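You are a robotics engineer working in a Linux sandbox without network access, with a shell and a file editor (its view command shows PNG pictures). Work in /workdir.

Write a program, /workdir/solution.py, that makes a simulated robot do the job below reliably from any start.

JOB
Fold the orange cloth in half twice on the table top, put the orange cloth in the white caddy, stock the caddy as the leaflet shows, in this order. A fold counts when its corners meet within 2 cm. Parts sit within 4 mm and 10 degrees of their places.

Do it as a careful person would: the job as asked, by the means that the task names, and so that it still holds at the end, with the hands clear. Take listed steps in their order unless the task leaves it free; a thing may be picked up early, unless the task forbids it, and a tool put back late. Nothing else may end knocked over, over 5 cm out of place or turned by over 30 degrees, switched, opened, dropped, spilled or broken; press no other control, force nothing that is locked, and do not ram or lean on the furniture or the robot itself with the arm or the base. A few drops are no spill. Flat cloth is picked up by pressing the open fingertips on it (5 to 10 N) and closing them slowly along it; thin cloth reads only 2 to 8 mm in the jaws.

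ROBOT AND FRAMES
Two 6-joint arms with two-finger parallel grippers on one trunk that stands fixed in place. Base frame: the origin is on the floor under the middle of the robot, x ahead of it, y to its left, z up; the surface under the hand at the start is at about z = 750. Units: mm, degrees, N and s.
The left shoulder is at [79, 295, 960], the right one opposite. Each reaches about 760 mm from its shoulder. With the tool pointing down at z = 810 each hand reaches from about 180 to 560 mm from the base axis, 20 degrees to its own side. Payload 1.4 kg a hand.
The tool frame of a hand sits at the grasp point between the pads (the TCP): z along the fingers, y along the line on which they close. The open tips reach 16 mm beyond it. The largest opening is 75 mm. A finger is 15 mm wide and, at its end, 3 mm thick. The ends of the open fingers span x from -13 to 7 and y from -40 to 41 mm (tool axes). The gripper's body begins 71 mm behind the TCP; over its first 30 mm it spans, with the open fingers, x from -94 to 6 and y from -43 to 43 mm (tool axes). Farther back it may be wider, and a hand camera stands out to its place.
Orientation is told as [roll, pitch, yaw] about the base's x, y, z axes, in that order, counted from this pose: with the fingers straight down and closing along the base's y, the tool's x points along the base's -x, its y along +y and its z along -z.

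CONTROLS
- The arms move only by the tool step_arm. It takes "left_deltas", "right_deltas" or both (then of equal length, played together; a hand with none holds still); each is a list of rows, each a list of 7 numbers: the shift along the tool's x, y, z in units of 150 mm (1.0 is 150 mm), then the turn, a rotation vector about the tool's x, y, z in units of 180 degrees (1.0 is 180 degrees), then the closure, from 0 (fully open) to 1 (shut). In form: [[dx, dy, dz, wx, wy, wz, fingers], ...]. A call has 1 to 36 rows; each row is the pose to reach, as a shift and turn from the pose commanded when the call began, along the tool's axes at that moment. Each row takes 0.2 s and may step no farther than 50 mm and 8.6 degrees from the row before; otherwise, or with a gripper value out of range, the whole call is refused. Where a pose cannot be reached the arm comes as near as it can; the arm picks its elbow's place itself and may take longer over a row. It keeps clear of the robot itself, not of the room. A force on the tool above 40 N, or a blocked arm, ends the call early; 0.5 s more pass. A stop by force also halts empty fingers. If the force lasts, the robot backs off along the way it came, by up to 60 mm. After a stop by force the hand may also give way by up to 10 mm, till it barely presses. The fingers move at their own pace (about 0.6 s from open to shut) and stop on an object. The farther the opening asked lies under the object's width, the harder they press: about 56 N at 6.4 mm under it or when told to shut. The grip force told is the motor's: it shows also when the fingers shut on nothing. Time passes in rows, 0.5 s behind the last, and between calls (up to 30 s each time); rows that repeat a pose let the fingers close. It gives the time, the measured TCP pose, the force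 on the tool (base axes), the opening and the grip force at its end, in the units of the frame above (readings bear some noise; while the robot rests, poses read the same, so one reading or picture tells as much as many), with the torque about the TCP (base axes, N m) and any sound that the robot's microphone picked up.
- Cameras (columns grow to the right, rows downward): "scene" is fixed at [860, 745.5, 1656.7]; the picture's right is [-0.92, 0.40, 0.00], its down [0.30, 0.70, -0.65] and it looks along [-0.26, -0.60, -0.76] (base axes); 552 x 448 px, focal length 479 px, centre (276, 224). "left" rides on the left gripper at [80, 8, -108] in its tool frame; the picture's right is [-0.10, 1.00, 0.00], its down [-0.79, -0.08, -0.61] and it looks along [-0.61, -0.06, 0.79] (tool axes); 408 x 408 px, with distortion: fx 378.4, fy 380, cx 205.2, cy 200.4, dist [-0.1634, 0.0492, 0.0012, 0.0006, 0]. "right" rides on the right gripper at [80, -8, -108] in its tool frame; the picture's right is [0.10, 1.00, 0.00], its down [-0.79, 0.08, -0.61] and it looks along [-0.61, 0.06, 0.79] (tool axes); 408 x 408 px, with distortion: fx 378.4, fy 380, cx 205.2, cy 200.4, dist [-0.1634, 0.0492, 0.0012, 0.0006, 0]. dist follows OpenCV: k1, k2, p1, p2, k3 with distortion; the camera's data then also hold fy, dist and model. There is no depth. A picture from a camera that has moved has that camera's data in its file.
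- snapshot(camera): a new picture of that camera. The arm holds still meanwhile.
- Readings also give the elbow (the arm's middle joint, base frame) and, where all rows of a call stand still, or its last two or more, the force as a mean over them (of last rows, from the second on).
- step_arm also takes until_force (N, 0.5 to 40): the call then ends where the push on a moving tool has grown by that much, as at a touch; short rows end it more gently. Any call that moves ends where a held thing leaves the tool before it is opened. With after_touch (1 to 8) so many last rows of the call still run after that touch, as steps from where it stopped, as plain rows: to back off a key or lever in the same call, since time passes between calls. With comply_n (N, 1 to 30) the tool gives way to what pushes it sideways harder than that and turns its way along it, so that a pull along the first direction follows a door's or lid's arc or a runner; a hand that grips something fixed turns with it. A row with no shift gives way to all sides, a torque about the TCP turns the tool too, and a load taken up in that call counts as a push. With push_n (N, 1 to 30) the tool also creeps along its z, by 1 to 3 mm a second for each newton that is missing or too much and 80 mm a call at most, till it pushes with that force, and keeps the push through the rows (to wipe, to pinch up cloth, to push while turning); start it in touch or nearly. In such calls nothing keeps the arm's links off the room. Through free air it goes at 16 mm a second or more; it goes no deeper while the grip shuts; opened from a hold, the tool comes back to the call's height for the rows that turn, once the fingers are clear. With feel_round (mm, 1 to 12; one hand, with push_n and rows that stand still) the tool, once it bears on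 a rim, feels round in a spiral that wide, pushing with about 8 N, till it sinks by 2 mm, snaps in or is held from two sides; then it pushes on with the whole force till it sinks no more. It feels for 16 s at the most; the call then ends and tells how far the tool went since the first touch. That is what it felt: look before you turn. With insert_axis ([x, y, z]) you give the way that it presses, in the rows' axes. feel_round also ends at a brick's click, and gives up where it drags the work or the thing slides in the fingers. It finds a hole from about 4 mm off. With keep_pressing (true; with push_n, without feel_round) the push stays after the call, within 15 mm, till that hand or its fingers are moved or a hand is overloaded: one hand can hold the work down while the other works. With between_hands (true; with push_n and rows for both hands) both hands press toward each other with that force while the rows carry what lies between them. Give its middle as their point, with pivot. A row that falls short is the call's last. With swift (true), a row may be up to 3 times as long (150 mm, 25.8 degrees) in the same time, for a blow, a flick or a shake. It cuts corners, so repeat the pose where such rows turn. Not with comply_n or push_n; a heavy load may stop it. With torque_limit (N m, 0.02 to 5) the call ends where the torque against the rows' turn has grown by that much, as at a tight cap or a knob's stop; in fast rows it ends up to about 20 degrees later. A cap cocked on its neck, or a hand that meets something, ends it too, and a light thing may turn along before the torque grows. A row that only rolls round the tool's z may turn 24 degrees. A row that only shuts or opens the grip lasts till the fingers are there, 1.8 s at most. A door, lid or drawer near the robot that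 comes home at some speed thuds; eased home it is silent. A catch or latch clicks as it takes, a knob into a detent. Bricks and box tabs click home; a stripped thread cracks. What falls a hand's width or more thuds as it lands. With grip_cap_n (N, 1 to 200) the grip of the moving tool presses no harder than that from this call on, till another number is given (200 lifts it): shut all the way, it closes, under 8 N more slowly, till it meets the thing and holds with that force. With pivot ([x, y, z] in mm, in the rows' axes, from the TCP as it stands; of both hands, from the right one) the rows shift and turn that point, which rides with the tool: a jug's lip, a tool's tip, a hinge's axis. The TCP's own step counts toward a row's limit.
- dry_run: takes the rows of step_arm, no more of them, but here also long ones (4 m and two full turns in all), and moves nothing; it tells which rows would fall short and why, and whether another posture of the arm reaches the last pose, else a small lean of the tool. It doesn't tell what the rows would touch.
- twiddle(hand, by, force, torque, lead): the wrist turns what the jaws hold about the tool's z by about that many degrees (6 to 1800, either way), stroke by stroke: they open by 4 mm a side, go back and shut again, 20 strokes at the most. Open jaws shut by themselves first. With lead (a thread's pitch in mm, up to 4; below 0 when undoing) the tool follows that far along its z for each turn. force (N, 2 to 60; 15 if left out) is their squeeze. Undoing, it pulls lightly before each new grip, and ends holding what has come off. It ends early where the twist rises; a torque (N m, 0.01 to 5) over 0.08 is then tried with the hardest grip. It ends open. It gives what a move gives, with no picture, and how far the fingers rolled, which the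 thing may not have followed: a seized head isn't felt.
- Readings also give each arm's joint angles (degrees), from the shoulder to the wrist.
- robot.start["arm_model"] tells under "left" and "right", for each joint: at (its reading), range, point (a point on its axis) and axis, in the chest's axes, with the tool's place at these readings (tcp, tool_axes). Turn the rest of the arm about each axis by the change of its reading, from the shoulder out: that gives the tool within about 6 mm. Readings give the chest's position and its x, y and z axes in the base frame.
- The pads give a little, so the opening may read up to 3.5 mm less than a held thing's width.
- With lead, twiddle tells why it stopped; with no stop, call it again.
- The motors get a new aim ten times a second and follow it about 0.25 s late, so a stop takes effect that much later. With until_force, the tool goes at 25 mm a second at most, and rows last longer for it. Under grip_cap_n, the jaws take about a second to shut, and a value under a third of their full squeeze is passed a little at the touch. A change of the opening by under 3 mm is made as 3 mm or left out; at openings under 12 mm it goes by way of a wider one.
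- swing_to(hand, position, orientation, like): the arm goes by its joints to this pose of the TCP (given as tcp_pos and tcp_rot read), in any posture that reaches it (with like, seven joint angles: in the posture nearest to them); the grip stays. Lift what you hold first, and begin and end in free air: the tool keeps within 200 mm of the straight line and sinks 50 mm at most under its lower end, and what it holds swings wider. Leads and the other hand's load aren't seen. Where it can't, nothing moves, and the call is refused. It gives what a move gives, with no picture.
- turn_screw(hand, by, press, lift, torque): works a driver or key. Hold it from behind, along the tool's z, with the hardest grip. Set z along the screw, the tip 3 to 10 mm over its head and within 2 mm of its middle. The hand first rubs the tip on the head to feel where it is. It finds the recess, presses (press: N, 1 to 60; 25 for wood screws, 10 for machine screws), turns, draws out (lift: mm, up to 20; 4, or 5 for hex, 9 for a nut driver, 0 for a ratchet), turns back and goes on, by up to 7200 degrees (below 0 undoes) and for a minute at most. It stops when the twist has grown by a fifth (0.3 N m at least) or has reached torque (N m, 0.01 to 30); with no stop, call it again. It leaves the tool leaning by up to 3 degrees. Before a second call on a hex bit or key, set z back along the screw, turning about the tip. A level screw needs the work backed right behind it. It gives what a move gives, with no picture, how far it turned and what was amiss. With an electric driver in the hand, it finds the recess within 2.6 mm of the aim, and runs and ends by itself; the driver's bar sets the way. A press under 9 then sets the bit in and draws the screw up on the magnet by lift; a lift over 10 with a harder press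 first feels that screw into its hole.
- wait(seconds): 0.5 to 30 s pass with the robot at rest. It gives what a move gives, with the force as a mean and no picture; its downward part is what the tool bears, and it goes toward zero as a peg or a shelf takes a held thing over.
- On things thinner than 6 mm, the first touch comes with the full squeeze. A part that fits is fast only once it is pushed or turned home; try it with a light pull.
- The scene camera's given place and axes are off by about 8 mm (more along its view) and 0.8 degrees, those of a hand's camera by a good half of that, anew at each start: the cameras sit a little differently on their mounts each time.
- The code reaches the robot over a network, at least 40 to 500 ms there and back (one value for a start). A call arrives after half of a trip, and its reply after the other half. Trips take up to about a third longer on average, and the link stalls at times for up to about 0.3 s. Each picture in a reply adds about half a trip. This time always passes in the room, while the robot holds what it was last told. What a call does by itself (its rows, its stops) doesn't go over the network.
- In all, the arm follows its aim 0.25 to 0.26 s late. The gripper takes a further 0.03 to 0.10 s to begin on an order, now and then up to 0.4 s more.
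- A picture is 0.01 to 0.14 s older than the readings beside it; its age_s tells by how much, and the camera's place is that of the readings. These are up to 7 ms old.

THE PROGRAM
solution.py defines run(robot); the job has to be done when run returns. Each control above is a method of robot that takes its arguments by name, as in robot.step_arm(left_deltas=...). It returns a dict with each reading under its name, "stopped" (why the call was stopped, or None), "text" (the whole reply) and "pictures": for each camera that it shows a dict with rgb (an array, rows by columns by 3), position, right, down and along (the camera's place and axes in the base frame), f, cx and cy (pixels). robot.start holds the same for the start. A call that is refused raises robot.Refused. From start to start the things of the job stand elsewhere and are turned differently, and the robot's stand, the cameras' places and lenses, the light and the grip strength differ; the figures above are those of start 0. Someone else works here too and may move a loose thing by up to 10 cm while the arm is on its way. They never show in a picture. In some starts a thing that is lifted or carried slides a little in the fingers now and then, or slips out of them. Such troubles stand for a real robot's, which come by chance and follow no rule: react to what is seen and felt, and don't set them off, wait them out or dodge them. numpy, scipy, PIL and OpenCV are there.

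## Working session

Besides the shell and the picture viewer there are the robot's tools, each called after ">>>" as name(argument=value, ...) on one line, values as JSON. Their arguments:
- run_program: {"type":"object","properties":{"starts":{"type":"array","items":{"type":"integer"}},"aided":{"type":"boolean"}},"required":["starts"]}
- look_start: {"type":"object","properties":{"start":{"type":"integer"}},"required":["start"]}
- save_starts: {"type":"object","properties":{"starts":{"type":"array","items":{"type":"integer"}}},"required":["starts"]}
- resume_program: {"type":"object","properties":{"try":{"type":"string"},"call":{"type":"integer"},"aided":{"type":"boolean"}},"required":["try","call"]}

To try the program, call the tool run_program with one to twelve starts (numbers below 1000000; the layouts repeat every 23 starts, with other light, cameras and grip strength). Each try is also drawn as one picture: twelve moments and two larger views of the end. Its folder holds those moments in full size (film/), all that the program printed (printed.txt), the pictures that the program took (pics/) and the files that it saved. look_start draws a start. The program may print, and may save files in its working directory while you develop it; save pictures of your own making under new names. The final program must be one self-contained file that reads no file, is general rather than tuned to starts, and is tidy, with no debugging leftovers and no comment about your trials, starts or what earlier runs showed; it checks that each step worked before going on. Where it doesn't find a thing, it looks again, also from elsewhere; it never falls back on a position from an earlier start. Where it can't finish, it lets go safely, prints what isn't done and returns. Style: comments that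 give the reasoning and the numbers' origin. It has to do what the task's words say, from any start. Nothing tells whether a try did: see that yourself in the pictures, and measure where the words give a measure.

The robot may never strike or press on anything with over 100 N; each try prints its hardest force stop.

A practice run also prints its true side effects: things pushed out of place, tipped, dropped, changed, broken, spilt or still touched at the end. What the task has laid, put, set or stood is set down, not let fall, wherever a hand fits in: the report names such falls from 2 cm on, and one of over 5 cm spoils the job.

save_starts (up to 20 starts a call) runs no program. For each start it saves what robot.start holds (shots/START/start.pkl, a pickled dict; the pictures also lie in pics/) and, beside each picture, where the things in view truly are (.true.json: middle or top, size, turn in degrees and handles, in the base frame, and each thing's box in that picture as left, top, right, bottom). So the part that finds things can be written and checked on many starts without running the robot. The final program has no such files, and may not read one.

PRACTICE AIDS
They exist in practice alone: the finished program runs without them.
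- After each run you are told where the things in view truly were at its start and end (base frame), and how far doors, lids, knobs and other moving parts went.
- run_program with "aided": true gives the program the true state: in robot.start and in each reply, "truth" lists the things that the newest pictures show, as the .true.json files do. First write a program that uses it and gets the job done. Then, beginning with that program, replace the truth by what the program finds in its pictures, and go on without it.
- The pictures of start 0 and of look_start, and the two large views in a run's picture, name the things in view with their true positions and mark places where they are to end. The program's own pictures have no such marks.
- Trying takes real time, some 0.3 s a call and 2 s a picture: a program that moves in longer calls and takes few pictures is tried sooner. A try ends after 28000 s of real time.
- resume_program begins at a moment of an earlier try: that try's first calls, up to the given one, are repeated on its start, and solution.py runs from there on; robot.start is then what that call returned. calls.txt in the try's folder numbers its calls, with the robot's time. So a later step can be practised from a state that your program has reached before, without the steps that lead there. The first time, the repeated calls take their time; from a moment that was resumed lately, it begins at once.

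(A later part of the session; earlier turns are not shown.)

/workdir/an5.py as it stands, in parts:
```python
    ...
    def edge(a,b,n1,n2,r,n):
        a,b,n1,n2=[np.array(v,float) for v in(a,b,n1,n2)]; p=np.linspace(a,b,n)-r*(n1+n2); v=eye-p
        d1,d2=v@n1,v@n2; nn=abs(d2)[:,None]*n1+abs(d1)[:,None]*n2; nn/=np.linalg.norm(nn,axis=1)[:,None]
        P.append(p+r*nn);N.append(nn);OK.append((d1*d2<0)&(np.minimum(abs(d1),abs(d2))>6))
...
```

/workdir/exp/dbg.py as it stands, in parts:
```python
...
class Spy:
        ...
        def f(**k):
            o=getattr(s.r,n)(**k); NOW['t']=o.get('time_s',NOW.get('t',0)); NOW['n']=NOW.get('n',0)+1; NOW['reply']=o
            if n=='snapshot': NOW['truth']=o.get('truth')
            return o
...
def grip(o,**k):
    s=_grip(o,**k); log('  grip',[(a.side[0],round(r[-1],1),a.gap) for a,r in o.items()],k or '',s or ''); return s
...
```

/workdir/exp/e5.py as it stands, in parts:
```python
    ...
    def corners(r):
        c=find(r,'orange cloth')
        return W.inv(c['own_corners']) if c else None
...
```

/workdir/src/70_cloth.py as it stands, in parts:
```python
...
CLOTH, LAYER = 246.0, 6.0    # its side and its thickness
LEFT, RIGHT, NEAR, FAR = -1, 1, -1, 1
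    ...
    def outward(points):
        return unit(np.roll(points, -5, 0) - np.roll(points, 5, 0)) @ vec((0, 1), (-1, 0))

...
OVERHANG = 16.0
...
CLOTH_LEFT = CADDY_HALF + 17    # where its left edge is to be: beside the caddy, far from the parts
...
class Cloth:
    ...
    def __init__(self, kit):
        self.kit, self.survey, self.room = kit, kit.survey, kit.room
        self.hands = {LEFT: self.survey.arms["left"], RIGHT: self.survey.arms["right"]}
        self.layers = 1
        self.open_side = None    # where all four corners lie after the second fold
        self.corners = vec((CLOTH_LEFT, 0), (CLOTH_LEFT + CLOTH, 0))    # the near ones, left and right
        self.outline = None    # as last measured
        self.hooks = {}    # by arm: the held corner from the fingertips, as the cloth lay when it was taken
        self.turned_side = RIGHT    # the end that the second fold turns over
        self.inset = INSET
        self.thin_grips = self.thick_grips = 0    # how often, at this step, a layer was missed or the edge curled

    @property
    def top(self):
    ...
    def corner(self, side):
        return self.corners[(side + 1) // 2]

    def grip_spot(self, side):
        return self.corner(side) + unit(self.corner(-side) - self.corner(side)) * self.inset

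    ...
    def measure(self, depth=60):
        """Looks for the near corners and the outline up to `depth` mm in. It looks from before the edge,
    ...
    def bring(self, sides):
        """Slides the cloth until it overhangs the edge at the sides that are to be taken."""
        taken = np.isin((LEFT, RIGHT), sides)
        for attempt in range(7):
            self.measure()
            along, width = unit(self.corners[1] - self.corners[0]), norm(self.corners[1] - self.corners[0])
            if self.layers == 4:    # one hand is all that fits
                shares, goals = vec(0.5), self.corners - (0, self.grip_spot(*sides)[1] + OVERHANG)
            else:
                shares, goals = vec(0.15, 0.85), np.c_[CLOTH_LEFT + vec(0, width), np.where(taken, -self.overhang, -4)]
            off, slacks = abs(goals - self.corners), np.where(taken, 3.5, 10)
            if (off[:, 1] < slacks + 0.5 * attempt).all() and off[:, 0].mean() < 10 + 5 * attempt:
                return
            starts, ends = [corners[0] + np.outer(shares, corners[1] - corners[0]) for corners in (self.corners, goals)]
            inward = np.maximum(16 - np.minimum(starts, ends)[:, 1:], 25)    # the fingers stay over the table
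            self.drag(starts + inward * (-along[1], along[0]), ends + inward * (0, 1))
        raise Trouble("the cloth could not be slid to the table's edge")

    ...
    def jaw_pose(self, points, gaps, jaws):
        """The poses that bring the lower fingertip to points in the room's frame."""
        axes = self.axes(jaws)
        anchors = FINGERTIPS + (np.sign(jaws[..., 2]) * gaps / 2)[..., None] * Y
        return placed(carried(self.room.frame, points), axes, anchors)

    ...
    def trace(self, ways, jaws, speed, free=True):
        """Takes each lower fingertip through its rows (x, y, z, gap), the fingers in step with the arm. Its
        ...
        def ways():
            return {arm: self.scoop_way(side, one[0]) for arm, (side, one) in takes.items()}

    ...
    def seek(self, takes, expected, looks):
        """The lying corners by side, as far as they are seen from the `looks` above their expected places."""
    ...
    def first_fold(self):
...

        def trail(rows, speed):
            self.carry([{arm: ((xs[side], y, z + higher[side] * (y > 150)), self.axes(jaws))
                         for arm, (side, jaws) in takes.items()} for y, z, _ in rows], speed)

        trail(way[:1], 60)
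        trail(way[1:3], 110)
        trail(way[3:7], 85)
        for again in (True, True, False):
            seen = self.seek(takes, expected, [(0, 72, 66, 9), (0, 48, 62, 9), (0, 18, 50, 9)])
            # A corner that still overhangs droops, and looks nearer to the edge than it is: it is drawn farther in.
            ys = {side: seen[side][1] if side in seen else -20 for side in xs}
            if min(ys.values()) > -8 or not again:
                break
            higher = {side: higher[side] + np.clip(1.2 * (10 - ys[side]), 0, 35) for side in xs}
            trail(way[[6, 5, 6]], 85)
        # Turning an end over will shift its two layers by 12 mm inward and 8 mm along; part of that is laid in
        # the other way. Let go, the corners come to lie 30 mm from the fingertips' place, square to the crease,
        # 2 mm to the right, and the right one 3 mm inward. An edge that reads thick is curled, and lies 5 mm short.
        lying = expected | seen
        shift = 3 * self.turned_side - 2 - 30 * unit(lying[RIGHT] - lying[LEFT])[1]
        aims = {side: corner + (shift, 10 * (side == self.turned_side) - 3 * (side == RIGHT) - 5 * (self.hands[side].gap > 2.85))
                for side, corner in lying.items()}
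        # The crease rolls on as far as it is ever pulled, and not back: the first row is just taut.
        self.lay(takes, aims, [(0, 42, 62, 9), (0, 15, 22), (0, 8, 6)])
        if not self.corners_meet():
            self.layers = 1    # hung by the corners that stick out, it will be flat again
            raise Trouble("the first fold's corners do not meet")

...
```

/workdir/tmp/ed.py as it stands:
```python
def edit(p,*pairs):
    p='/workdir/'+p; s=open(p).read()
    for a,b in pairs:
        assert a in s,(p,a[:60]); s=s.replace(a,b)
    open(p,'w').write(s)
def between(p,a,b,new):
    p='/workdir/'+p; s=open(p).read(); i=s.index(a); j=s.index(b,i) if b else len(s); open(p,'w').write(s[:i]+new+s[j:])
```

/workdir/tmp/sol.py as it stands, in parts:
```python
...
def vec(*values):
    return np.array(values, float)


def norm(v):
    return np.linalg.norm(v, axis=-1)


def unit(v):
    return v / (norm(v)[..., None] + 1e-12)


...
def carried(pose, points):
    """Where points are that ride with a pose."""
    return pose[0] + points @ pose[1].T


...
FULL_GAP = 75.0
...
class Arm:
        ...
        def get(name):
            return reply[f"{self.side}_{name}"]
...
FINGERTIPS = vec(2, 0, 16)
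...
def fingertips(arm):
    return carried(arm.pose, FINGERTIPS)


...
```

```bash
cd /workdir; sed -n 262,392p src/70_cloth.py
```

```text
        """How high the upper finger stays: the creases are loops, and raise the layers near them."""
        return 1.25 * self.top + 7

    def scoop_way(self, side, slant):
        """Rows (x, y, z, gap) for the lower fingertip: from above, down past the overhang, in under it, up, and
        only then to the table's edge. The upper one stays off the cloth to the last, or it would rake more in."""
        rise = np.sin(np.radians(slant))[..., None]
        low = -np.minimum(22, FULL_GAP * rise - self.headroom + 2)
        ys = np.r_[[-self.overhang - 15] * 3, -11, -9, -8, -2]
        zs = np.where(np.isin(np.arange(7), (2, 3)), low, vec(60, 15, 0, 0, -8, 3, 5))
        gaps = np.clip((self.headroom - np.where(np.arange(7) < 2, low, zs)) / rise, 12, FULL_GAP)
        return np.stack(np.broadcast_arrays(self.grip_spot(side)[0], ys, zs, gaps), -1)

    def scooping(self, side, cameras=(LEFT, RIGHT)):
        """All jaws worth trying for a scoop at this side, how ill they suit it, and its stages for `choose`."""
        jaws = grid(range(25, 56, 5), range(-50, 51, 10), cameras)
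        jaws = jaws[FULL_GAP * np.sin(np.radians(jaws[:, 0])) > self.headroom + 10]
        way = self.scoop_way(side, jaws[:, 0])[:, [0, 2, 3, 6], :3]
        costs = ((jaws[:, 0] - 38 - self.top / 2) / 15) ** 2 + (jaws[:, 1] / 40) ** 4
        return jaws, costs, [(self.jaw_pose(way[:, :3], 70, jaws[:, None]), 70, 1),
                             (self.jaw_pose(way[:, 3:], 30, jaws[:, None]), 30, 1),
                             (self.jaw_pose(way[:, 3:], 4, jaws[:, None]), 4, 1)]

    def carrying(self, points, slants, jaws):
        """The stage for `choose` in which shut jaws are at these points and slants. It weighs less, for
        `carry` can lean them."""
        jaws = np.stack(np.broadcast_arrays(slants, jaws[:, 1:2], jaws[:, 2:]), -1)
        return self.jaw_pose(points, 0, jaws), 8, 0.7

    def trace(self, ways, jaws, speed, free=True):
        """Takes each lower fingertip through its rows (x, y, z, gap), the fingers in step with the arm. Its
        jaws are the same throughout, or given for each row."""
        ways = {arm: np.c_[way, np.broadcast_to(jaws[arm], (len(way), 3))] for arm, way in ways.items()}
        steps = abs(np.diff([*ways.values()], axis=1))
        spans = np.max([norm(steps[..., :3]), steps[..., 3] / 3, norm(steps[..., 4:6])], (0, 1))
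        marks = np.r_[0, np.cumsum(np.ceil(spans / (0.2 * speed)))]
        where = np.r_[1:marks[-1] + 1, marks[-1]]
        paths, openings = {}, {}
        for arm, way in ways.items():
            rows = np.stack([np.interp(where, marks, column) for column in way.T], 1)
            paths[arm] = list(zip(*self.jaw_pose(rows[:, :3], rows[:, 3], rows[:, 4:])))
            openings[arm] = np.interp(where - 1, marks, way[:, 3])    # the arm follows a row later than they do
        stopped = drive(paths, free, openings=openings)
        if stopped and "left the tool" in stopped:    # the cloth has only brushed both fingers in passing
            stopped = drive({arm: path[-1:] for arm, path in paths.items()}, free, openings={arm: way[-1:, 3] for arm, way in ways.items()})
        return stopped

    def scoop(self, takes, wary):
        """Takes the near edge by its faces; `takes` gives (side, jaws) by arm. Returns whether all are held.
        A close look refines the corners. If it disagrees with their measure, a `wary` hand does not try."""
        jaws = {arm: one for arm, (_, one) in takes.items()}

        def ways():
            return {arm: self.scoop_way(side, one[0]) for arm, (side, one) in takes.items()}

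        self.approach({arm: self.jaw_pose(way[0, :3], way[0, 3], jaws[arm]) for arm, way in ways().items()},
                      {arm: way[0, 3] for arm, way in ways().items()})
        for arm, (side, _) in takes.items():
            view, measured, wanted = self.survey.picture(arm), self.corners.copy(), (self.grip_spot(side)[0], -self.overhang)
            self.survey.see_edge(view, 8, 1)
            seen = self.near_corners(self.rim(view))
            for one in seen if self.layers == 4 else {side} & set(seen):
                self.corner(one)[:] = seen[one]
            if side not in seen or (abs(self.grip_spot(side) - wanted) > (15, 8)).any():
                self.corners = measured
                if wary and side in seen or self.has_moved(arm):
                    return False
        stopped = (self.trace({arm: way[:3] for arm, way in ways().items()}, jaws, 80)
                   or self.trace({arm: way[2:] for arm, way in ways().items()}, jaws, 35))
        if not stopped:
            # The lower finger lifts a stack against the upper one, which would rake its top layer outward.
            lift = (0, 0, 2, 0) + (self.top - LAYER) * vec(0, 0.25, 1, 0)
            self.trace({arm: np.vstack([way[-1], way[-1] * (1, 1, 1, 0) + lift]) for arm, way in ways().items()},
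                       jaws, 30, free=False)
            grip({arm: [0, 0] for arm in takes}, grip_cap_n=200)
        gaps = vec(*[arm.gap for arm in takes])
        thin = not stopped and gaps.min() < GAPS[self.layers][0] - 0.25 * self.thin_grips
        thick = not stopped and gaps.max() > GAPS[self.layers][1] + 0.4 * self.thick_grips
        self.thin_grips, self.thick_grips = self.thin_grips + thin, self.thick_grips + thick
        if not (stopped or thin or thick):
            for arm, (side, _) in takes.items():
                self.hooks[arm] = vec(self.corner(side)[0], self.grip_spot(side)[1]) - self.tip(arm)[:2]
                arm.load = vec((*FINGERTIPS, 3))
            return True
        self.trace({arm: np.vstack([np.r_[self.tip(arm), arm.gap], way[-1:0:-1]]) for arm, way in ways().items()}, jaws, 50)
        return False

    def lead(self, wishes, speed):
        """Takes the holding hands' fingertips through (point, axes) by arm, leaning them where they must."""
        like, ways = {arm: arm.pose for arm in self.hooks}, {arm: [] for arm in self.hooks}
        last = {arm: (fingertips(arm), arm.pose[1]) for arm in self.hooks}
        for wish in wishes:
            wish = {arm: (self.room.at(*point), axes) for arm, (point, axes) in wish.items()}
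            steps = int(max(apart(last[arm], wish[arm])[0] for arm in wish) / 45) + 1
            for step in range(1, steps + 1):
                like = self.room.contrive({arm: blend(last[arm], wish[arm], step / steps) for arm in wish}, 4, like)
                for arm, pose in like.items():
                    ways[arm].append(pose)
            last = wish
        return glide(ways, speed)

    def carry(self, wishes, speed):
        stopped = self.lead(wishes, speed) and self.lead(wishes[-1:], speed / 2)
        if stopped or min(arm.gap for arm in self.hooks) < 1:
            raise Trouble(f"the cloth could not be carried: {stopped or 'it slipped out'}")

    def after_trouble(self):
        """Lays down near the edge what the hands still hold."""
        arms = list(self.hooks)
        if arms:
            self.lead([{arm: ((max(self.tip(arm)[0], CLOTH_LEFT), 0, self.top + 12), arm.pose[1]) for arm in arms}], 60)
            grip({arm: [40] * 2 for arm in arms})
            self.unhook()
            glide({arm: [backed(arm.pose, 45), shifted(backed(arm.pose, 45), 30 * Z)] for arm in arms}, 60)

    def unhook(self):
        for arm in self.hooks:
            arm.load = NO_LOAD
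        self.hooks = {}

    def rim_below(self, arm, camera):
        """The outline of what lies under a hand that holds the cloth, which hides all beyond its lower finger."""
        view = self.survey.picture(arm)
        self.survey.see_edge(view, 8, 1)
        a, b = view.project(carried(arm.pose, vec((0, 16 * camera, 200), (0, 16 * camera, -20))))
        beside = (np.dstack(np.meshgrid(*map(np.arange, view.size))) - a) @ vec(b[1] - a[1], a[0] - b[0]) * camera > 0
        view.clear = view.clear * beside
        return self.rim(view)

    def let_go(self, cameras, steepest=90):
        """Draws the lower fingers out from under the laid edge; wide open, the upper ones stay off it. The cloth
```

```bash
cd /workdir; cat src/90_run.py; cat exp/j1.py; cat mk.sh; cat fakeall.sh
```

```text
# ------------------------------------------------------------------ the job

class Job:
    """The steps in their order, each checked, and tried again where it has gone wrong."""

    def __init__(self, robot):
        self.survey = Survey(robot)
        self.room, self.kit = self.survey.room, Kit(self.survey)
        self.cloth, self.stocking = Cloth(self.kit), Stocking(self.kit)
        # A picture that shows too little can also upset a fit.
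        self.mishaps = Trouble, robot.Refused, ValueError, cv2.error
        self.undone = ["first fold", "second fold", "cloth in the caddy",
                       *[f"{part.name} in its hole" for part in self.kit.parts]]

    def attempt(self, step, part=None, tries=5):
        """Runs a step, which may concern a part, until it succeeds or has had its tries."""
        trouble = None
        for _ in range(tries):
            try:
                if trouble is not None:
                    self.recover(trouble, part)
                return step() if part is None else step(part)
            except self.mishaps as new:
                print(f"Trouble: {new}")
                trouble = new
        raise trouble

    def recover(self, trouble, part):
        kit = self.kit
        self.cloth.after_trouble()
        kit.after_trouble()
        if isinstance(trouble, Crowded):
            kit.seek_places()
        if kit.part is not None and (kit.part is not part or isinstance(trouble, Awkward)):
            kit.set_down(kit.free_spots(kit.part))
        if isinstance(trouble, Cramped):
            kit.make_room(part)

    def clear_cloth(self):
        """Takes the bottles off the cloth and out of the hands' way."""
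        kit = self.kit
        for part in sorted(kit.parts, key=lambda part: self.room.local(part.pose[0])[0]):
            if not part.slim and (part.upright or self.room.local(part.balls()[:, :3])[:, 0].min() < CLOTH_END):
                try:
                    self.attempt(kit.clear, part)
                except self.mishaps:
                    if part.pose is None or not part.upright:    # one that stands can be worked round
                        raise

    def fold_and_put_in(self):
        cloth, room = self.cloth, self.room
        # The parts topple at a touch, and so they do when their board is pushed.
        room.berth, room.boxes["board"] = 8, [box(room.frame, (420, TABLE_END), (5, 260), (0, BOARD))]
        self.attempt(cloth.first_fold, tries=3)
        self.undone.remove("first fold")
        self.attempt(cloth.second_fold, tries=2)
        if self.attempt(cloth.corners_meet):
            self.undone.remove("second fold")
        self.attempt(lambda: self.stocking.locate(cloth.hands[LEFT]))
        self.attempt(cloth.put_in, tries=2)
        if not self.attempt(cloth.is_in):
            raise Trouble("the cloth does not lie in the tray")
        self.undone.remove("cloth in the caddy")
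        room.berth = 0
        del room.boxes["board"]

    def each(self, step, parts, tries):
        """Runs a step for each part. Those that fail have a second turn, when the others are out of their way."""
        for _ in range(2):
            failed = []
            for part in parts:
                try:
                    self.attempt(step, part, tries)
                except self.mishaps:
                    failed.append(part)
                    self.let_go()
            parts = failed if len(failed) < len(parts) else []

    def stock(self):
        kit = self.kit
        # Until the caddy is drawn there, the cloth's place gives room to turn a lying bottle round.
        kit.cloth_is_gone()
        self.each(kit.clear, [part for part in kit.parts[::-1] if not part.slim and not part.upright], 4)
        self.undone.append("caddy back in its place")
        self.attempt(self.stocking.bring)
        self.each(self.stocking.stock, kit.parts, 6)
        self.undone = [step for step in self.undone if step not in [f"{part.name} in its hole" for part in kit.seated]]
        self.attempt(self.stocking.put_back)
        self.undone.remove("caddy back in its place")

    def work(self):
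        self.attempt(self.survey.begin, tries=2)
        self.attempt(self.kit.begin, tries=2)
        self.clear_cloth()
        self.fold_and_put_in()
        self.stock()

    def let_go(self):
        """Sets down whatever a hand still holds."""
        self.attempt(lambda: self.recover(None, None), tries=3)

    def withdraw(self):
        self.let_go()
        for arm in self.kit.arms:
            self.attempt(lambda: self.room.park(arm), tries=2)


def run(robot):
    job = Job(robot)
    for stage in (job.work, job.withdraw):
        try:
            stage()
        except job.mishaps as trouble:
            print(f"Given up: {trouble}")
    print("Not done: " + ", ".join(job.undone) if job.undone else "The job is done.")
_print=print
def print(*a,**k):
    if a and str(a[0]).startswith(('Trouble','Given')):
        log('TROUBLE',traceback.format_exc()); _print('['+str(a[0])[:70]+']',end=' ')
    else: _print(*a,**k)
def after(cls,name,f):
    g=getattr(cls,name)
    def h(s,*a,**k):
        r=g(s,*a,**k); f(s,r,*a); return r
    setattr(cls,name,h)
def say(*a): _print(*a,round(NOW['t']),end='| '); log('@@',*a)
def GG(n): return gaps(n) if NOW['robot'].start.get('truth') else ''
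after(Kit,'begin',lambda s,r:(log('## parts',*[P(p) for p in s.parts]),say('found')))
after(Job,'clear_cloth',lambda s,r:say('clear'))
after(Cloth,'corners_meet',lambda s,r:say(f'F{s.layers//2}',int(r),GG(2 if s.layers==2 else 6)))
after(Cloth,'is_in',lambda s,r:(log('STATE in',TS()),say('in',int(r),GG(6))))
after(Stocking,'bring',lambda s,r:say('drawn'))
after(Stocking,'stock',lambda s,r,p:say(p.name[:3]))
after(Stocking,'put_back',lambda s,r:say('back',(s.spot()-s.home).round(),GG(6)))
#!/bin/bash
# mk.sh [exp/file.py] : tmp/sol.py = all modules + debug helpers (+ experiment); tmp/lib.py = modules alone
cat src/*.py > tmp/lib.py
cat src/*.py exp/dbg.py exp/hooks.py $@ exp/tail.py > tmp/sol.py
#!/bin/bash
# every layout in its own process, two at a time
echo "$@" | tr ' ' '\n' | xargs -P2 -I{} sh -c 'python fake.py {} 2>&1 | sed "s/\[[0-9, ]*\]//g" | tr "\n" " " | cut -c1-420'
```

```bash
cd /workdir; sed -n 250,263p src/70_cloth.py; cat src/20_arm.py; cat exp/tail.py
```

```text
        """The reverse of `axes`. A roll of the fingers shows as a camera's side that is not quite whole."""
        slant, lean, roll = Rotation.from_matrix(self.room.frame[1].T @ axes @ FINGERS_DOWN).as_euler("XYZ", degrees=True)
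        return vec(slant, -lean, camera + wrap(roll - 90 - 90 * camera) / 90)

    def jaw_pose(self, points, gaps, jaws):
        """The poses that bring the lower fingertip to points in the room's frame."""
        axes = self.axes(jaws)
        anchors = FINGERTIPS + (np.sign(jaws[..., 2]) * gaps / 2)[..., None] * Y
        return placed(carried(self.room.frame, points), axes, anchors)

    @property
    def headroom(self):
        """How high the upper finger stays: the creases are loops, and raise the layers near them."""
        return 1.25 * self.top + 7

# ------------------------------------------------------------------ moving the arms

class Trouble(Exception):
    """A step that cannot be carried out as planned."""


FULL_GAP = 75.0
ROW_MM, ROW_DEG, MAX_ROWS = 48.0, 8.3, 36    # just inside the limits of step_arm
# Friction lets each joint trail its command by about this many degrees. These are first guesses:
# every free move refines them.
JOINT_PLAY = vec(0.42, 1.1, 0.95, 0.9, 0.85, 0.85)
JOINT_GIVE = vec(0.5, 0.5, 0.42, 2.2, 3.5, 3.5)    # degrees per N m, from pressing on the table
# The gears' slack: a link stays this far behind its motor (measured with the hand cameras).
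BACKLASH = vec(0.2, 0.07, 0.05, 0.05, 0.1, 0.1)
# Why the tool is not where it is read, each with its usual size: zero errors of the six joints
# (degrees), shift (mm) and turn of the tool, shift and turn of the arm's foot.
FLAW_SIZES = np.r_[0.6, 0.6, 0.9, 2.0, 1.6, 1.2, [2.5] * 3, 0.4, 0.4, 0.9, [3.0] * 3, 0.6, 0.6, 0.3]
FLAW_GROUPS = [6, 9, 12, 15]


def flawed(side, q, flaws):
    joint, tool_shift, tool_turn, base_shift, base_turn = np.split(flaws, FLAW_GROUPS)
    place, axes = forward(side, q + joint)
    foot = turn(base_turn)
    return TURRET[side] + base_shift + (place + axes @ tool_shift - TURRET[side]) @ foot.T, foot @ axes @ turn(tool_turn)


def sample(ways, speed):
    """One pose per 0.2 s row along straight pieces through equally many poses per way, easing in and out."""
    spans = np.max([[max(mm / (0.2 * speed), deg / np.clip(0.06 * speed, 3, 7), 1e-3)
                     for mm, deg in map(apart, way[:-1], way[1:])] for way in ways], 0)
    marks = np.r_[0, np.cumsum(spans)]
    steps = np.r_[0.5, np.ones(int(np.ceil(marks[-1] - 1.3))), 0.55, 0.25] if marks[-1] > 1.3 else np.ones(2)
    where = np.interp(np.cumsum(steps) / steps.sum() * marks[-1], marks, np.arange(len(marks)))
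    index = np.minimum(where.astype(int), len(marks) - 2)
    return [[blend(way[i], way[i + 1], w - i) for i, w in zip(index, where)] for way in ways]


class Arm:
    """One arm. Poses given to it and taken from it are true ones, not the motors' readings."""

    def __init__(self, robot, side):
        self.robot, self.side = robot, side
        self.flaws = np.zeros(len(FLAW_SIZES))
        self.opening = FULL_GAP
        self.load = np.zeros((0, 4))    # what the hand holds, as balls in tool axes
        # Per joint: the middle and the half width of its play, their covariance, and the side of
        # the play (-1 to 1) that the command is on.
        self.play = np.c_[np.zeros(6), JOINT_PLAY]
        self.play_cov = np.tile(np.diag([0.05, 0.03]), (6, 1, 1))
        self.lead = np.zeros(6)
        self.take(robot.start)
        self.command = self.reading

    def take(self, reply):
        def get(name):
            return reply[f"{self.side}_{name}"]
        self.reading = vec(*get("tcp_pos")), from_rpy(get("tcp_rot"))
        self.force, self.gap = vec(*get("wrist_force")), get("finger_gap")

    @property
    def q(self):
        return inverse(self.side, self.reading)

    @property
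    def pose(self):
        return flawed(self.side, self.q - BACKLASH * self.lead, self.flaws)

    def joints(self, pose, least_bend=-np.inf):
        """The motor angles that truly give this pose."""
        joint, tool_shift, tool_turn, base_shift, base_turn = np.split(self.flaws, FLAW_GROUPS)
        back = turn(-base_turn)
        axes = back @ pose[1] @ turn(-tool_turn)
        place = TURRET[self.side] + (pose[0] - TURRET[self.side] - base_shift) @ back.T - axes @ tool_shift
        return inverse(self.side, (place, axes), least_bend) - joint

    def bearing(self, point):
        return heading(point - TURRET[self.side])

    def commands(self, path, onward=False):
        """The poses to command so that the joints, trailing by their play, follow the path. If it goes
        `onward` the way the joints have come, they keep their present trail, which is more exact."""
        middle, half = self.play.T
        trail = inverse(self.side, self.command) - self.q
        self.lead = np.clip((trail - middle) / half, -1, 1)
        before, aims = self.q - BACKLASH * self.lead, []
        for pose, q in zip(path, np.clip(self.joints(stacked(path), 10), JOINT_LOW - 3, JOINT_HIGH + 1)):
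            if apart(flawed(self.side, q, self.flaws), pose)[0] > 30:
                raise Trouble(f"the {self.side} arm cannot reach {pose[0].round()}")
            if not onward:
                self.lead = np.clip(self.lead + (q - before) / 0.1, -1, 1)
                trail = middle + self.lead * half
            aims.append(q + trail + self.lead * BACKLASH)
            before = q
        return list(zip(*forward(self.side, np.array(aims))))

    def learn(self, q_before):
        """Kalman step: a joint that has just moved freely trails by one half of its play. One that
        sticks although it trails by more shows that the play is wider."""
        trail = inverse(self.side, self.command) - self.q
        travel = abs(self.q - q_before)
        self.play_cov += np.eye(2) * 0.003 * min(1 + travel.max() / 8, 4)
        stuck = self.lead * (trail - self.play[:, 0]) > self.play[:, 1] + 0.2
        for j in np.flatnonzero(((travel > 0.2) | stuck) & (abs(self.lead) > 0.99)):
            h = vec(1, self.lead[j])
            # Stick and slip scatter it by 0.2 degrees; after a fast move the joint is still creeping.
            noise = 0.04 + (travel[j] / 25) ** 2
            gain = self.play_cov[j] @ h / (h @ self.play_cov[j] @ h + noise)
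            self.play[j] += gain * (trail[j] - h @ self.play[j])
            self.play_cov[j] -= np.outer(gain, h @ self.play_cov[j])
        self.play[:, 1] = np.clip(self.play[:, 1], 0.4 * JOINT_PLAY, 2 * JOINT_PLAY)

    def row(self, command, opening):
        place, axes = self.command
        return np.r_[axes.T @ (command[0] - place) / 150, turn_of(axes.T @ command[1]) / 180,
                     np.clip(1 - opening / FULL_GAP, 0, 1)].tolist()

    def move(self, *poses, speed=200, opening=None, free=True, **options):
        """Goes through the poses at `speed` mm/s. Returns why it was stopped, or None."""
        if opening is not None:
            self.opening = opening
        return glide({self: poses}, speed, free, **options)

    def arc(self, start, goal):
        """Poses on the way on which every joint turns evenly; it stays within reach if its ends do."""
        a, b = self.joints(start, 10), self.joints(goal, 10)
        return list(zip(*flawed(self.side, np.linspace(a, b, int(abs(b - a).max() / 5) + 2)[1:], self.flaws)))

    def settle(self, pose, within=1.0, tries=2):
        for _ in range(tries):
            mm, deg = apart(self.pose, pose)
            if mm < within and deg < 0.6 * within:
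                break
            self.move(pose, speed=60)

    def relax(self):
        """Ends a push where the hand has got to, so that it does not spring on when it comes free."""
        self.move(self.pose, speed=60, free=False)

    def leaning(self, pose, point, force):
        """The pose to aim at so that the hand, held at `pose`, pushes with `force` at `point` (tool axes).
        Aiming straight into the table instead would make the soft wrist skid."""
        q = self.joints(pose, 10)

        def place(q):
            return carried(flawed(self.side, q, self.flaws), point)

        torques = force @ jacobian(place, q)[1] * np.degrees(1e-3)
        return flawed(self.side, np.clip(q + JOINT_GIVE * torques, JOINT_LOW, JOINT_HIGH), self.flaws)

    def swing(self, pose):
        """A move by the joints. Its aim is absolute, so it also makes the command known exactly."""
        q_before, q = self.q, self.joints(pose)
        self.lead = np.sign(q - q_before)
        command = forward(self.side, q + self.play[:, 0] + self.lead * self.play[:, 1])
        self.take(self.robot.swing_to(hand=self.side, position=command[0].tolist(),
                                      orientation=to_rpy(command[1]).tolist()))
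        self.command = command
        self.learn(q_before)


def drive(paths, free=True, onward=False, openings=None, **options):
    """Plays equally long paths, given by arm, as may be an opening for each pose. Returns why they were
    stopped, or None."""
    arms = list(paths)
    q_before = [arm.q for arm in arms]
    rows, numbers = [tuple(arm.command for arm in arms)], [0]
    for number, goal in enumerate(zip(*[arm.commands(paths[arm], onward) for arm in arms])):
        last = rows[-1]
        n = int(max(max(mm / ROW_MM, deg / ROW_DEG) for mm, deg in map(apart, last, goal))) + 1
        rows += [tuple(blend(a, b, k / n) for a, b in zip(last, goal)) for k in range(1, n + 1)]
        numbers += [number] * n
    for first in range(1, len(rows), MAX_ROWS):
        part = rows[first:first + MAX_ROWS]
        deltas = {arm.side + "_deltas": [] for arm in arms}
        for i, arm in enumerate(arms):
            for row, number in zip(part, numbers[first:]):
                arm.opening = openings[arm][number] if openings else arm.opening
                deltas[arm.side + "_deltas"].append(arm.row(row[i], arm.opening))
        reply = arms[0].robot.step_arm(**deltas, **options)
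        stopped = reply["stopped"] or ("out of reach" if "out of reach" in reply["text"] else None)
        for i, arm in enumerate(arms):
            arm.take(reply)
            arm.command = part[-1][i]
            if stopped and "measured one" in stopped:
                arm.command = arm.reading
            elif stopped:
                # The command then rests on the rows' way, level with the tool.
                way = [r[i] for r in rows[first - 1:first + MAX_ROWS]]
                way = [blend(a, b, s) for a, b in zip(way[:-1], way[1:]) for s in np.linspace(0, 1, 12)]
                arm.command = min(way, key=lambda pose: np.dot(apart(pose, arm.reading), (1, 0.3)))
                arm.play_cov[:, 0, 0] += 0.3
        if stopped:
            return stopped
    if free:
        for arm, q in zip(arms, q_before):
            arm.learn(q)
    return None


def glide(ways, speed, free=True, **options):
    """Takes each arm through its poses, all in step."""
    return drive(dict(zip(ways, sample([[arm.pose, *way] for arm, way in ways.items()], speed))), free, **options)


def grip(openings, **options):
    """Plays a row for each opening, given by arm, and leaves the arms' commands as they are."""
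    deltas = {arm.side + "_deltas": [arm.row(arm.command, o) for o in rows] for arm, rows in openings.items()}
    reply = next(iter(openings)).robot.step_arm(**deltas, **options)
    for arm, rows in openings.items():
        arm.take(reply)
        arm.opening = rows[-1]
        if reply["stopped"]:
            arm.command, arm.opening = arm.reading, arm.gap
    return reply["stopped"]


_run=run
def run(robot):
    try: _run(Spy(robot))
    except Exception as e:
        log(traceback.format_exc()); print('CRASH',repr(e)[:200])
    finally: save()
```

```bash
cd /workdir; cat > tmp/e1.py <<'EOF'
from ed import edit
edit('src/70_cloth.py',
('''        only then to the table's edge. The upper one stays off the cloth to the last, or it would rake more in."""
        rise = np.sin(np.radians(slant))[..., None]
        low = -np.minimum(22, FULL_GAP * rise - self.headroom + 2)
        ys = np.r_[[-self.overhang - 15] * 3, -11, -9, -8, -2]
        zs = np.where(np.isin(np.arange(7), (2, 3)), low, vec(60, 15, 0, 0, -8, 3, 5))
        gaps = np.clip((self.headroom - np.where(np.arange(7) < 2, low, zs)) / rise, 12, FULL_GAP)
''','''        only then to the table's edge. The upper one stays off the cloth to the last, or it would rake more in;
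        on the way up it keeps 8 mm more, by which an outstretched arm may lag."""
        rise = np.sin(np.radians(slant))[..., None]
        low = -np.minimum(22, FULL_GAP * rise - self.headroom + 2)
        ys = np.r_[[-self.overhang - 15] * 3, -11, -9, -8, -2, -2]
        zs = np.where(np.isin(np.arange(8), (2, 3)), low, vec(60, 15, 0, 0, -8, 3, 5, 5))
        uppers = self.headroom + vec(0, 0, 0, 0, 8, 8, 8, 0)
        gaps = np.clip((uppers - np.where(np.arange(8) < 2, low, zs)) / rise, 12, FULL_GAP)
'''),
('''                   or self.trace({arm: way[2:] for arm, way in ways().items()}, jaws, 35))
        if not stopped:
            # The lower finger lifts a stack against the upper one, which would rake its top layer outward.
            lift = (0, 0, 2, 0) + (self.top - LAYER) * vec(0, 0.25, 1, 0)
            self.trace({arm: np.vstack([way[-1], way[-1] * (1, 1, 1, 0) + lift]) for arm, way in ways().items()},
                       jaws, 30, free=False)
            grip({arm: [0, 0] for arm in takes}, grip_cap_n=200)
''','''                   or self.trace({arm: way[2:-1] for arm, way in ways().items()}, jaws, 35))
        if not stopped:
            self.trace({arm: self.closing(arm, way, jaws[arm]) for arm, way in ways().items()}, jaws, 30, free=False)
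            grip({arm: [0, 0] for arm in takes}, grip_cap_n=200)
'''),
('''    def scoop(self, takes, wary):
''','''    def closing(self, arm, way, jaws):
        """The rows that end a scoop. A hand that has stayed too low is raised first. Then the lower finger lifts
        a stack against the upper one, which would otherwise rake its top layer outward."""
        wanted = carried(self.jaw_pose(way[-1, :3], way[-2, 3], jaws), FINGERTIPS)
        lag = vec(0, 0, 0.6 * max(wanted[2] - fingertips(arm)[2], 0), 0)
        lift = (0, 0, 2, 0) + (self.top - LAYER) * vec(0, 0.25, 1, 0)
        return np.vstack([way[-2], way[-2] + lag, way[-1] + lag, way[-1] * (1, 1, 1, 0) + lift + lag / 2])

    def scoop(self, takes, wary):
'''),
('''        self.thin_grips, self.thick_grips = self.thin_grips + thin, self.thick_grips + thick
''','''        self.thin_grips, self.thick_grips, self.raked = self.thin_grips + thin, self.thick_grips + thick, thick
'''),
('''        self.thin_grips = self.thick_grips = 0    # how often, at this step, a layer was missed or the edge curled
''','''        self.thin_grips = self.thick_grips = 0    # how often, at this step, a layer was missed or the edge curled
        self.raked = False    # whether the last scoop has drawn the cloth farther over the edge
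'''),
('''        for attempt in range(7):
            self.measure()
            along, width = unit(self.corners[1] - self.corners[0]), norm(self.corners[1] - self.corners[0])
            if self.layers == 4:    # one hand is all that fits
                shares, goals = vec(0.5), self.corners - (0, self.grip_spot(*sides)[1] + OVERHANG)
            else:
                shares, goals = vec(0.15, 0.85), np.c_[CLOTH_LEFT + vec(0, width), np.where(taken, -self.overhang, -4)]
            off, slacks = abs(goals - self.corners), np.where(taken, 3.5, 10)
            if (off[:, 1] < slacks + 0.5 * attempt).all() and off[:, 0].mean() < 10 + 5 * attempt:
                return
''','''        for attempt in range(8):
            self.measure()
            along, width = unit(self.corners[1] - self.corners[0]), norm(self.corners[1] - self.corners[0])
            # A corner that droops hides how far it overhangs, and a short slide leaves it hanging. So the cloth
            # is drawn back onto the table where it was raked out, or where the slides come to nothing.
            anew, self.raked = self.layers < 4 and (self.raked or attempt == 3), False
            if self.layers == 4:    # one hand is all that fits
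                shares, goals = vec(0.5), self.corners - (0, self.grip_spot(*sides)[1] + OVERHANG)
            else:
                shares = vec(0.15, 0.85)
                goals = np.c_[CLOTH_LEFT + vec(0, width), np.where(taken, 15 if anew else -self.overhang, -4)]
            off, slacks = abs(goals - self.corners), np.where(taken, 3.5, 10)
            if not anew and (off[:, 1] < slacks + 0.5 * attempt).all() and off[:, 0].mean() < 10 + 5 * attempt:
                return
'''),
('''        for again in (True, True, False):
            seen = self.seek(takes, expected, [(0, 72, 66, 9), (0, 48, 62, 9), (0, 18, 50, 9)])
''','''        for again in (True, True, False):
            seen = self.seek(takes, expected, [(0, 72, 66, 9), (0, 48, 62, 9), (0, 18, 50, 9)])
'''),
('''        # 2 mm to the right, and the right one 3 mm inward. An edge that reads thick is curled, and lies 5 mm short.
        lying = expected | seen
''','''        # 2 mm to the right, and the right one 3 mm inward. A far corner that has been trailed over 24 mm inward
        # shows that the fingers hold more cloth than was meant, which will stick out when it is laid.
        lying = expected | seen
        surplus = {side: 0 if any(higher.values()) else 0.7 * max(corner[1] - 24, 0) for side, corner in lying.items()}
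'''),
('''10 * (side == self.turned_side) - 3 * (side == RIGHT) - 5 * (self.hands[side].gap > 2.85))
''','''10 * (side == self.turned_side) - 3 * (side == RIGHT) + surplus[side])
'''),
)
EOF
cd tmp; python e1.py; cd ..; cat exp/dbg.py | head -80
```

```text
# ---- development only
import pickle, os, time, traceback
np.set_printoptions(suppress=True,precision=1,linewidth=220)
LOG=[]; NOW={}; _F=open('log.txt','w')
START=int(os.getcwd().split('start')[-1]) if 'start' in os.getcwd() else int(os.environ.get('K',0))
def log(*a): print(f"{NOW.get('t',0):6.1f} c{NOW.get('n',0)}",*a,file=_F,flush=True)
def extra(r): return ' '.join(l for l in r['text'].split('\n') if not l.startswith(('left_','right_','chest','time_s','stopped','truth','left joints','right joints')))[:200]
class Spy:
    def __init__(s,r): s.r=r; s.start=r.start; s.Refused=r.Refused; NOW['robot']=s; NOW['truth']=r.start.get('truth')
    def __getattr__(s,n):
        def f(**k):
            o=getattr(s.r,n)(**k); NOW['t']=o.get('time_s',NOW.get('t',0)); NOW['n']=NOW.get('n',0)+1; NOW['reply']=o
            if n=='snapshot': NOW['truth']=o.get('truth')
            return o
        return f
def loc(p): 
    r=NOW['S'].room
    return p if r.frame is None else r.local(p)
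_drive=drive
def drive(paths,free=True,**o):
    s=_drive(paths,free,**o)
    for a,p in paths.items():
        log('  go',a.side[0],len(p),loc(fingertips(a)),'e',a.pose[0]-p[-1][0],turn_of(a.pose[1]@p[-1][1].T),'F',a.force,'gap',a.gap,s or '',extra(NOW['reply']) if s else '')
    return s
_grip=grip
def grip(o,**k):
    s=_grip(o,**k); log('  grip',[(a.side[0],round(r[-1],1),a.gap) for a,r in o.items()],k or '',s or ''); return s
_init=Survey.__init__
def init(s,*a): NOW['S']=s; _init(s,*a)
Survey.__init__=init
_picture=Survey.picture
def picture(s,arm):
    v=_picture(s,arm); LOG.append(dict(view=v,truth=NOW['truth'],t=NOW.get('t'),x=s.x.copy(),mounts=dict(s.mounts),frame=s.room.frame,tool=arm.pose,tag=traceback.extract_stack()[-3].name)); v.n=len(LOG)-1
    log('PIC',len(LOG)-1,arm.side,LOG[-1]['tag']); return v
Survey.picture=picture
def scene():
    v=View(NOW['robot'].snapshot(camera='scene')['pictures']['scene']); v.side='scene'
    LOG.append(dict(view=v,truth=NOW['truth'],t=NOW.get('t'),frame=NOW['S'].room.frame,tag='scene')); return len(LOG)-1
def traced(cls,name,show=lambda r:r):
    f=getattr(cls,name)
    def g(*a,**k):
        t=time.process_time(); r=f(*a,**k); log(name,show(r),f'{time.process_time()-t:.2f}s'); return r
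    setattr(cls,name,g)
traced(Survey,'see_caddy'); traced(Survey,'see_edge'); traced(Room,'route',lambda r:(len(r[0]),round(r[1],1))); traced(Survey,'vantage',lambda r:r is not None)
def find(truth,name,key='centre'):
    return next((t for t in truth or () if t['name']==name and key in t),None)
def save():
    out=[dict(e,view={k:x for k,x in vars(e['view']).items() if k not in('tone','clear')}) for e in LOG]
    S=NOW.get('S')
    pickle.dump(dict(pics=out,start=NOW['robot'].start.get('truth'),x=S and S.x,cov=S and S.cov,mounts=S and S.mounts,frame=S and S.room.frame),open('log.pkl','wb'))
```

```bash
cd /workdir; cat > tmp/e1.py <<'EOF'
from ed import edit
edit('src/70_cloth.py',
('''            # A corner that droops hides how far it overhangs, and a short slide leaves it hanging. So the cloth
            # is drawn back onto the table where it was raked out, or where the slides come to nothing.
            anew, self.raked = self.layers < 4 and (self.raked or attempt == 3), False
''',''),
('''                shares = vec(0.15, 0.85)
                goals = np.c_[CLOTH_LEFT + vec(0, width), np.where(taken, 15 if anew else -self.overhang, -4)]
''','''                shares, goals = vec(0.15, 0.85), np.c_[CLOTH_LEFT + vec(0, width), np.where(taken, -self.overhang, -4)]
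'''),
('''            if not anew and (off[:, 1] < slacks + 0.5 * attempt).all() and off[:, 0].mean() < 10 + 5 * attempt:
                return
''','''            if not self.raked and (off[:, 1] < slacks + 0.5 * attempt).all() and off[:, 0].mean() < 10 + 5 * attempt:
                return
            # A corner that droops hides how far it overhangs, and a short slide leaves it hanging. So the cloth
            # is drawn back onto the table where it was raked out, or where the slides come to nothing.
            if self.raked or attempt == 3 and self.layers < 4:
                goals[taken, 1], self.raked = 15, False
'''),
('''        self.thin_grips, self.thick_grips, self.raked = self.thin_grips + thin, self.thick_grips + thick, thick
''','''        self.thin_grips, self.thick_grips = self.thin_grips + thin, self.thick_grips + thick
        self.raked = thick and self.layers < 4
'''),
)
edit('exp/dbg.py',
('''        def f(**k):
''','''        def f(**k):
            if NOW.get('t',0)>NOW.get('cap',780): raise SystemError('time cap')
'''))
EOF
cd tmp; python e1.py; cd ..; ./mk.sh exp/j1.py; time ./fakeall.sh 0 13 21 5
```

```text
found 14| clear 42| s 2.7 2.7 s 5.4 s 10.8 in 0  275| drawn 299| spr 327| ref 354| wat 382| fun 409| bru 437| back [ 0. -0.  0.]  461| The job is done. 13 time 467 cpu 13.5 
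found 13| clear 38| s 2.7 2.7 s 5.4 s 10.8 in 0  265| drawn 289| spr 317| ref 365| wat 419| fun 454| bru 502| back [-0.  0.  0.]  525| The job is done. 0 time 528 cpu 14.1 
found 14| clear 41| s 2.7 2.7 s 5.4 s 10.8 in 0  280| drawn 334| spr 362| ref 390| wat 438| fun 463| bru 491| back [-0.  0. -0.]  515| The job is done. 21 time 517 cpu 14.5 
found 12| clear 66| s 2.7 2.7 s 5.4 s 10.8 in 0  293| drawn 316| spr 344| ref 371| wat 399| fun 427| bru 454| back [-0.  0.  0.]  477| The job is done. 5 time 484 cpu 15.6 
real	0m31.443s
user	0m57.366s
sys	0m2.866s
```

```bash
cd /workdir; cp tmp/sol.py solution.py
```

```text
(no output)
```

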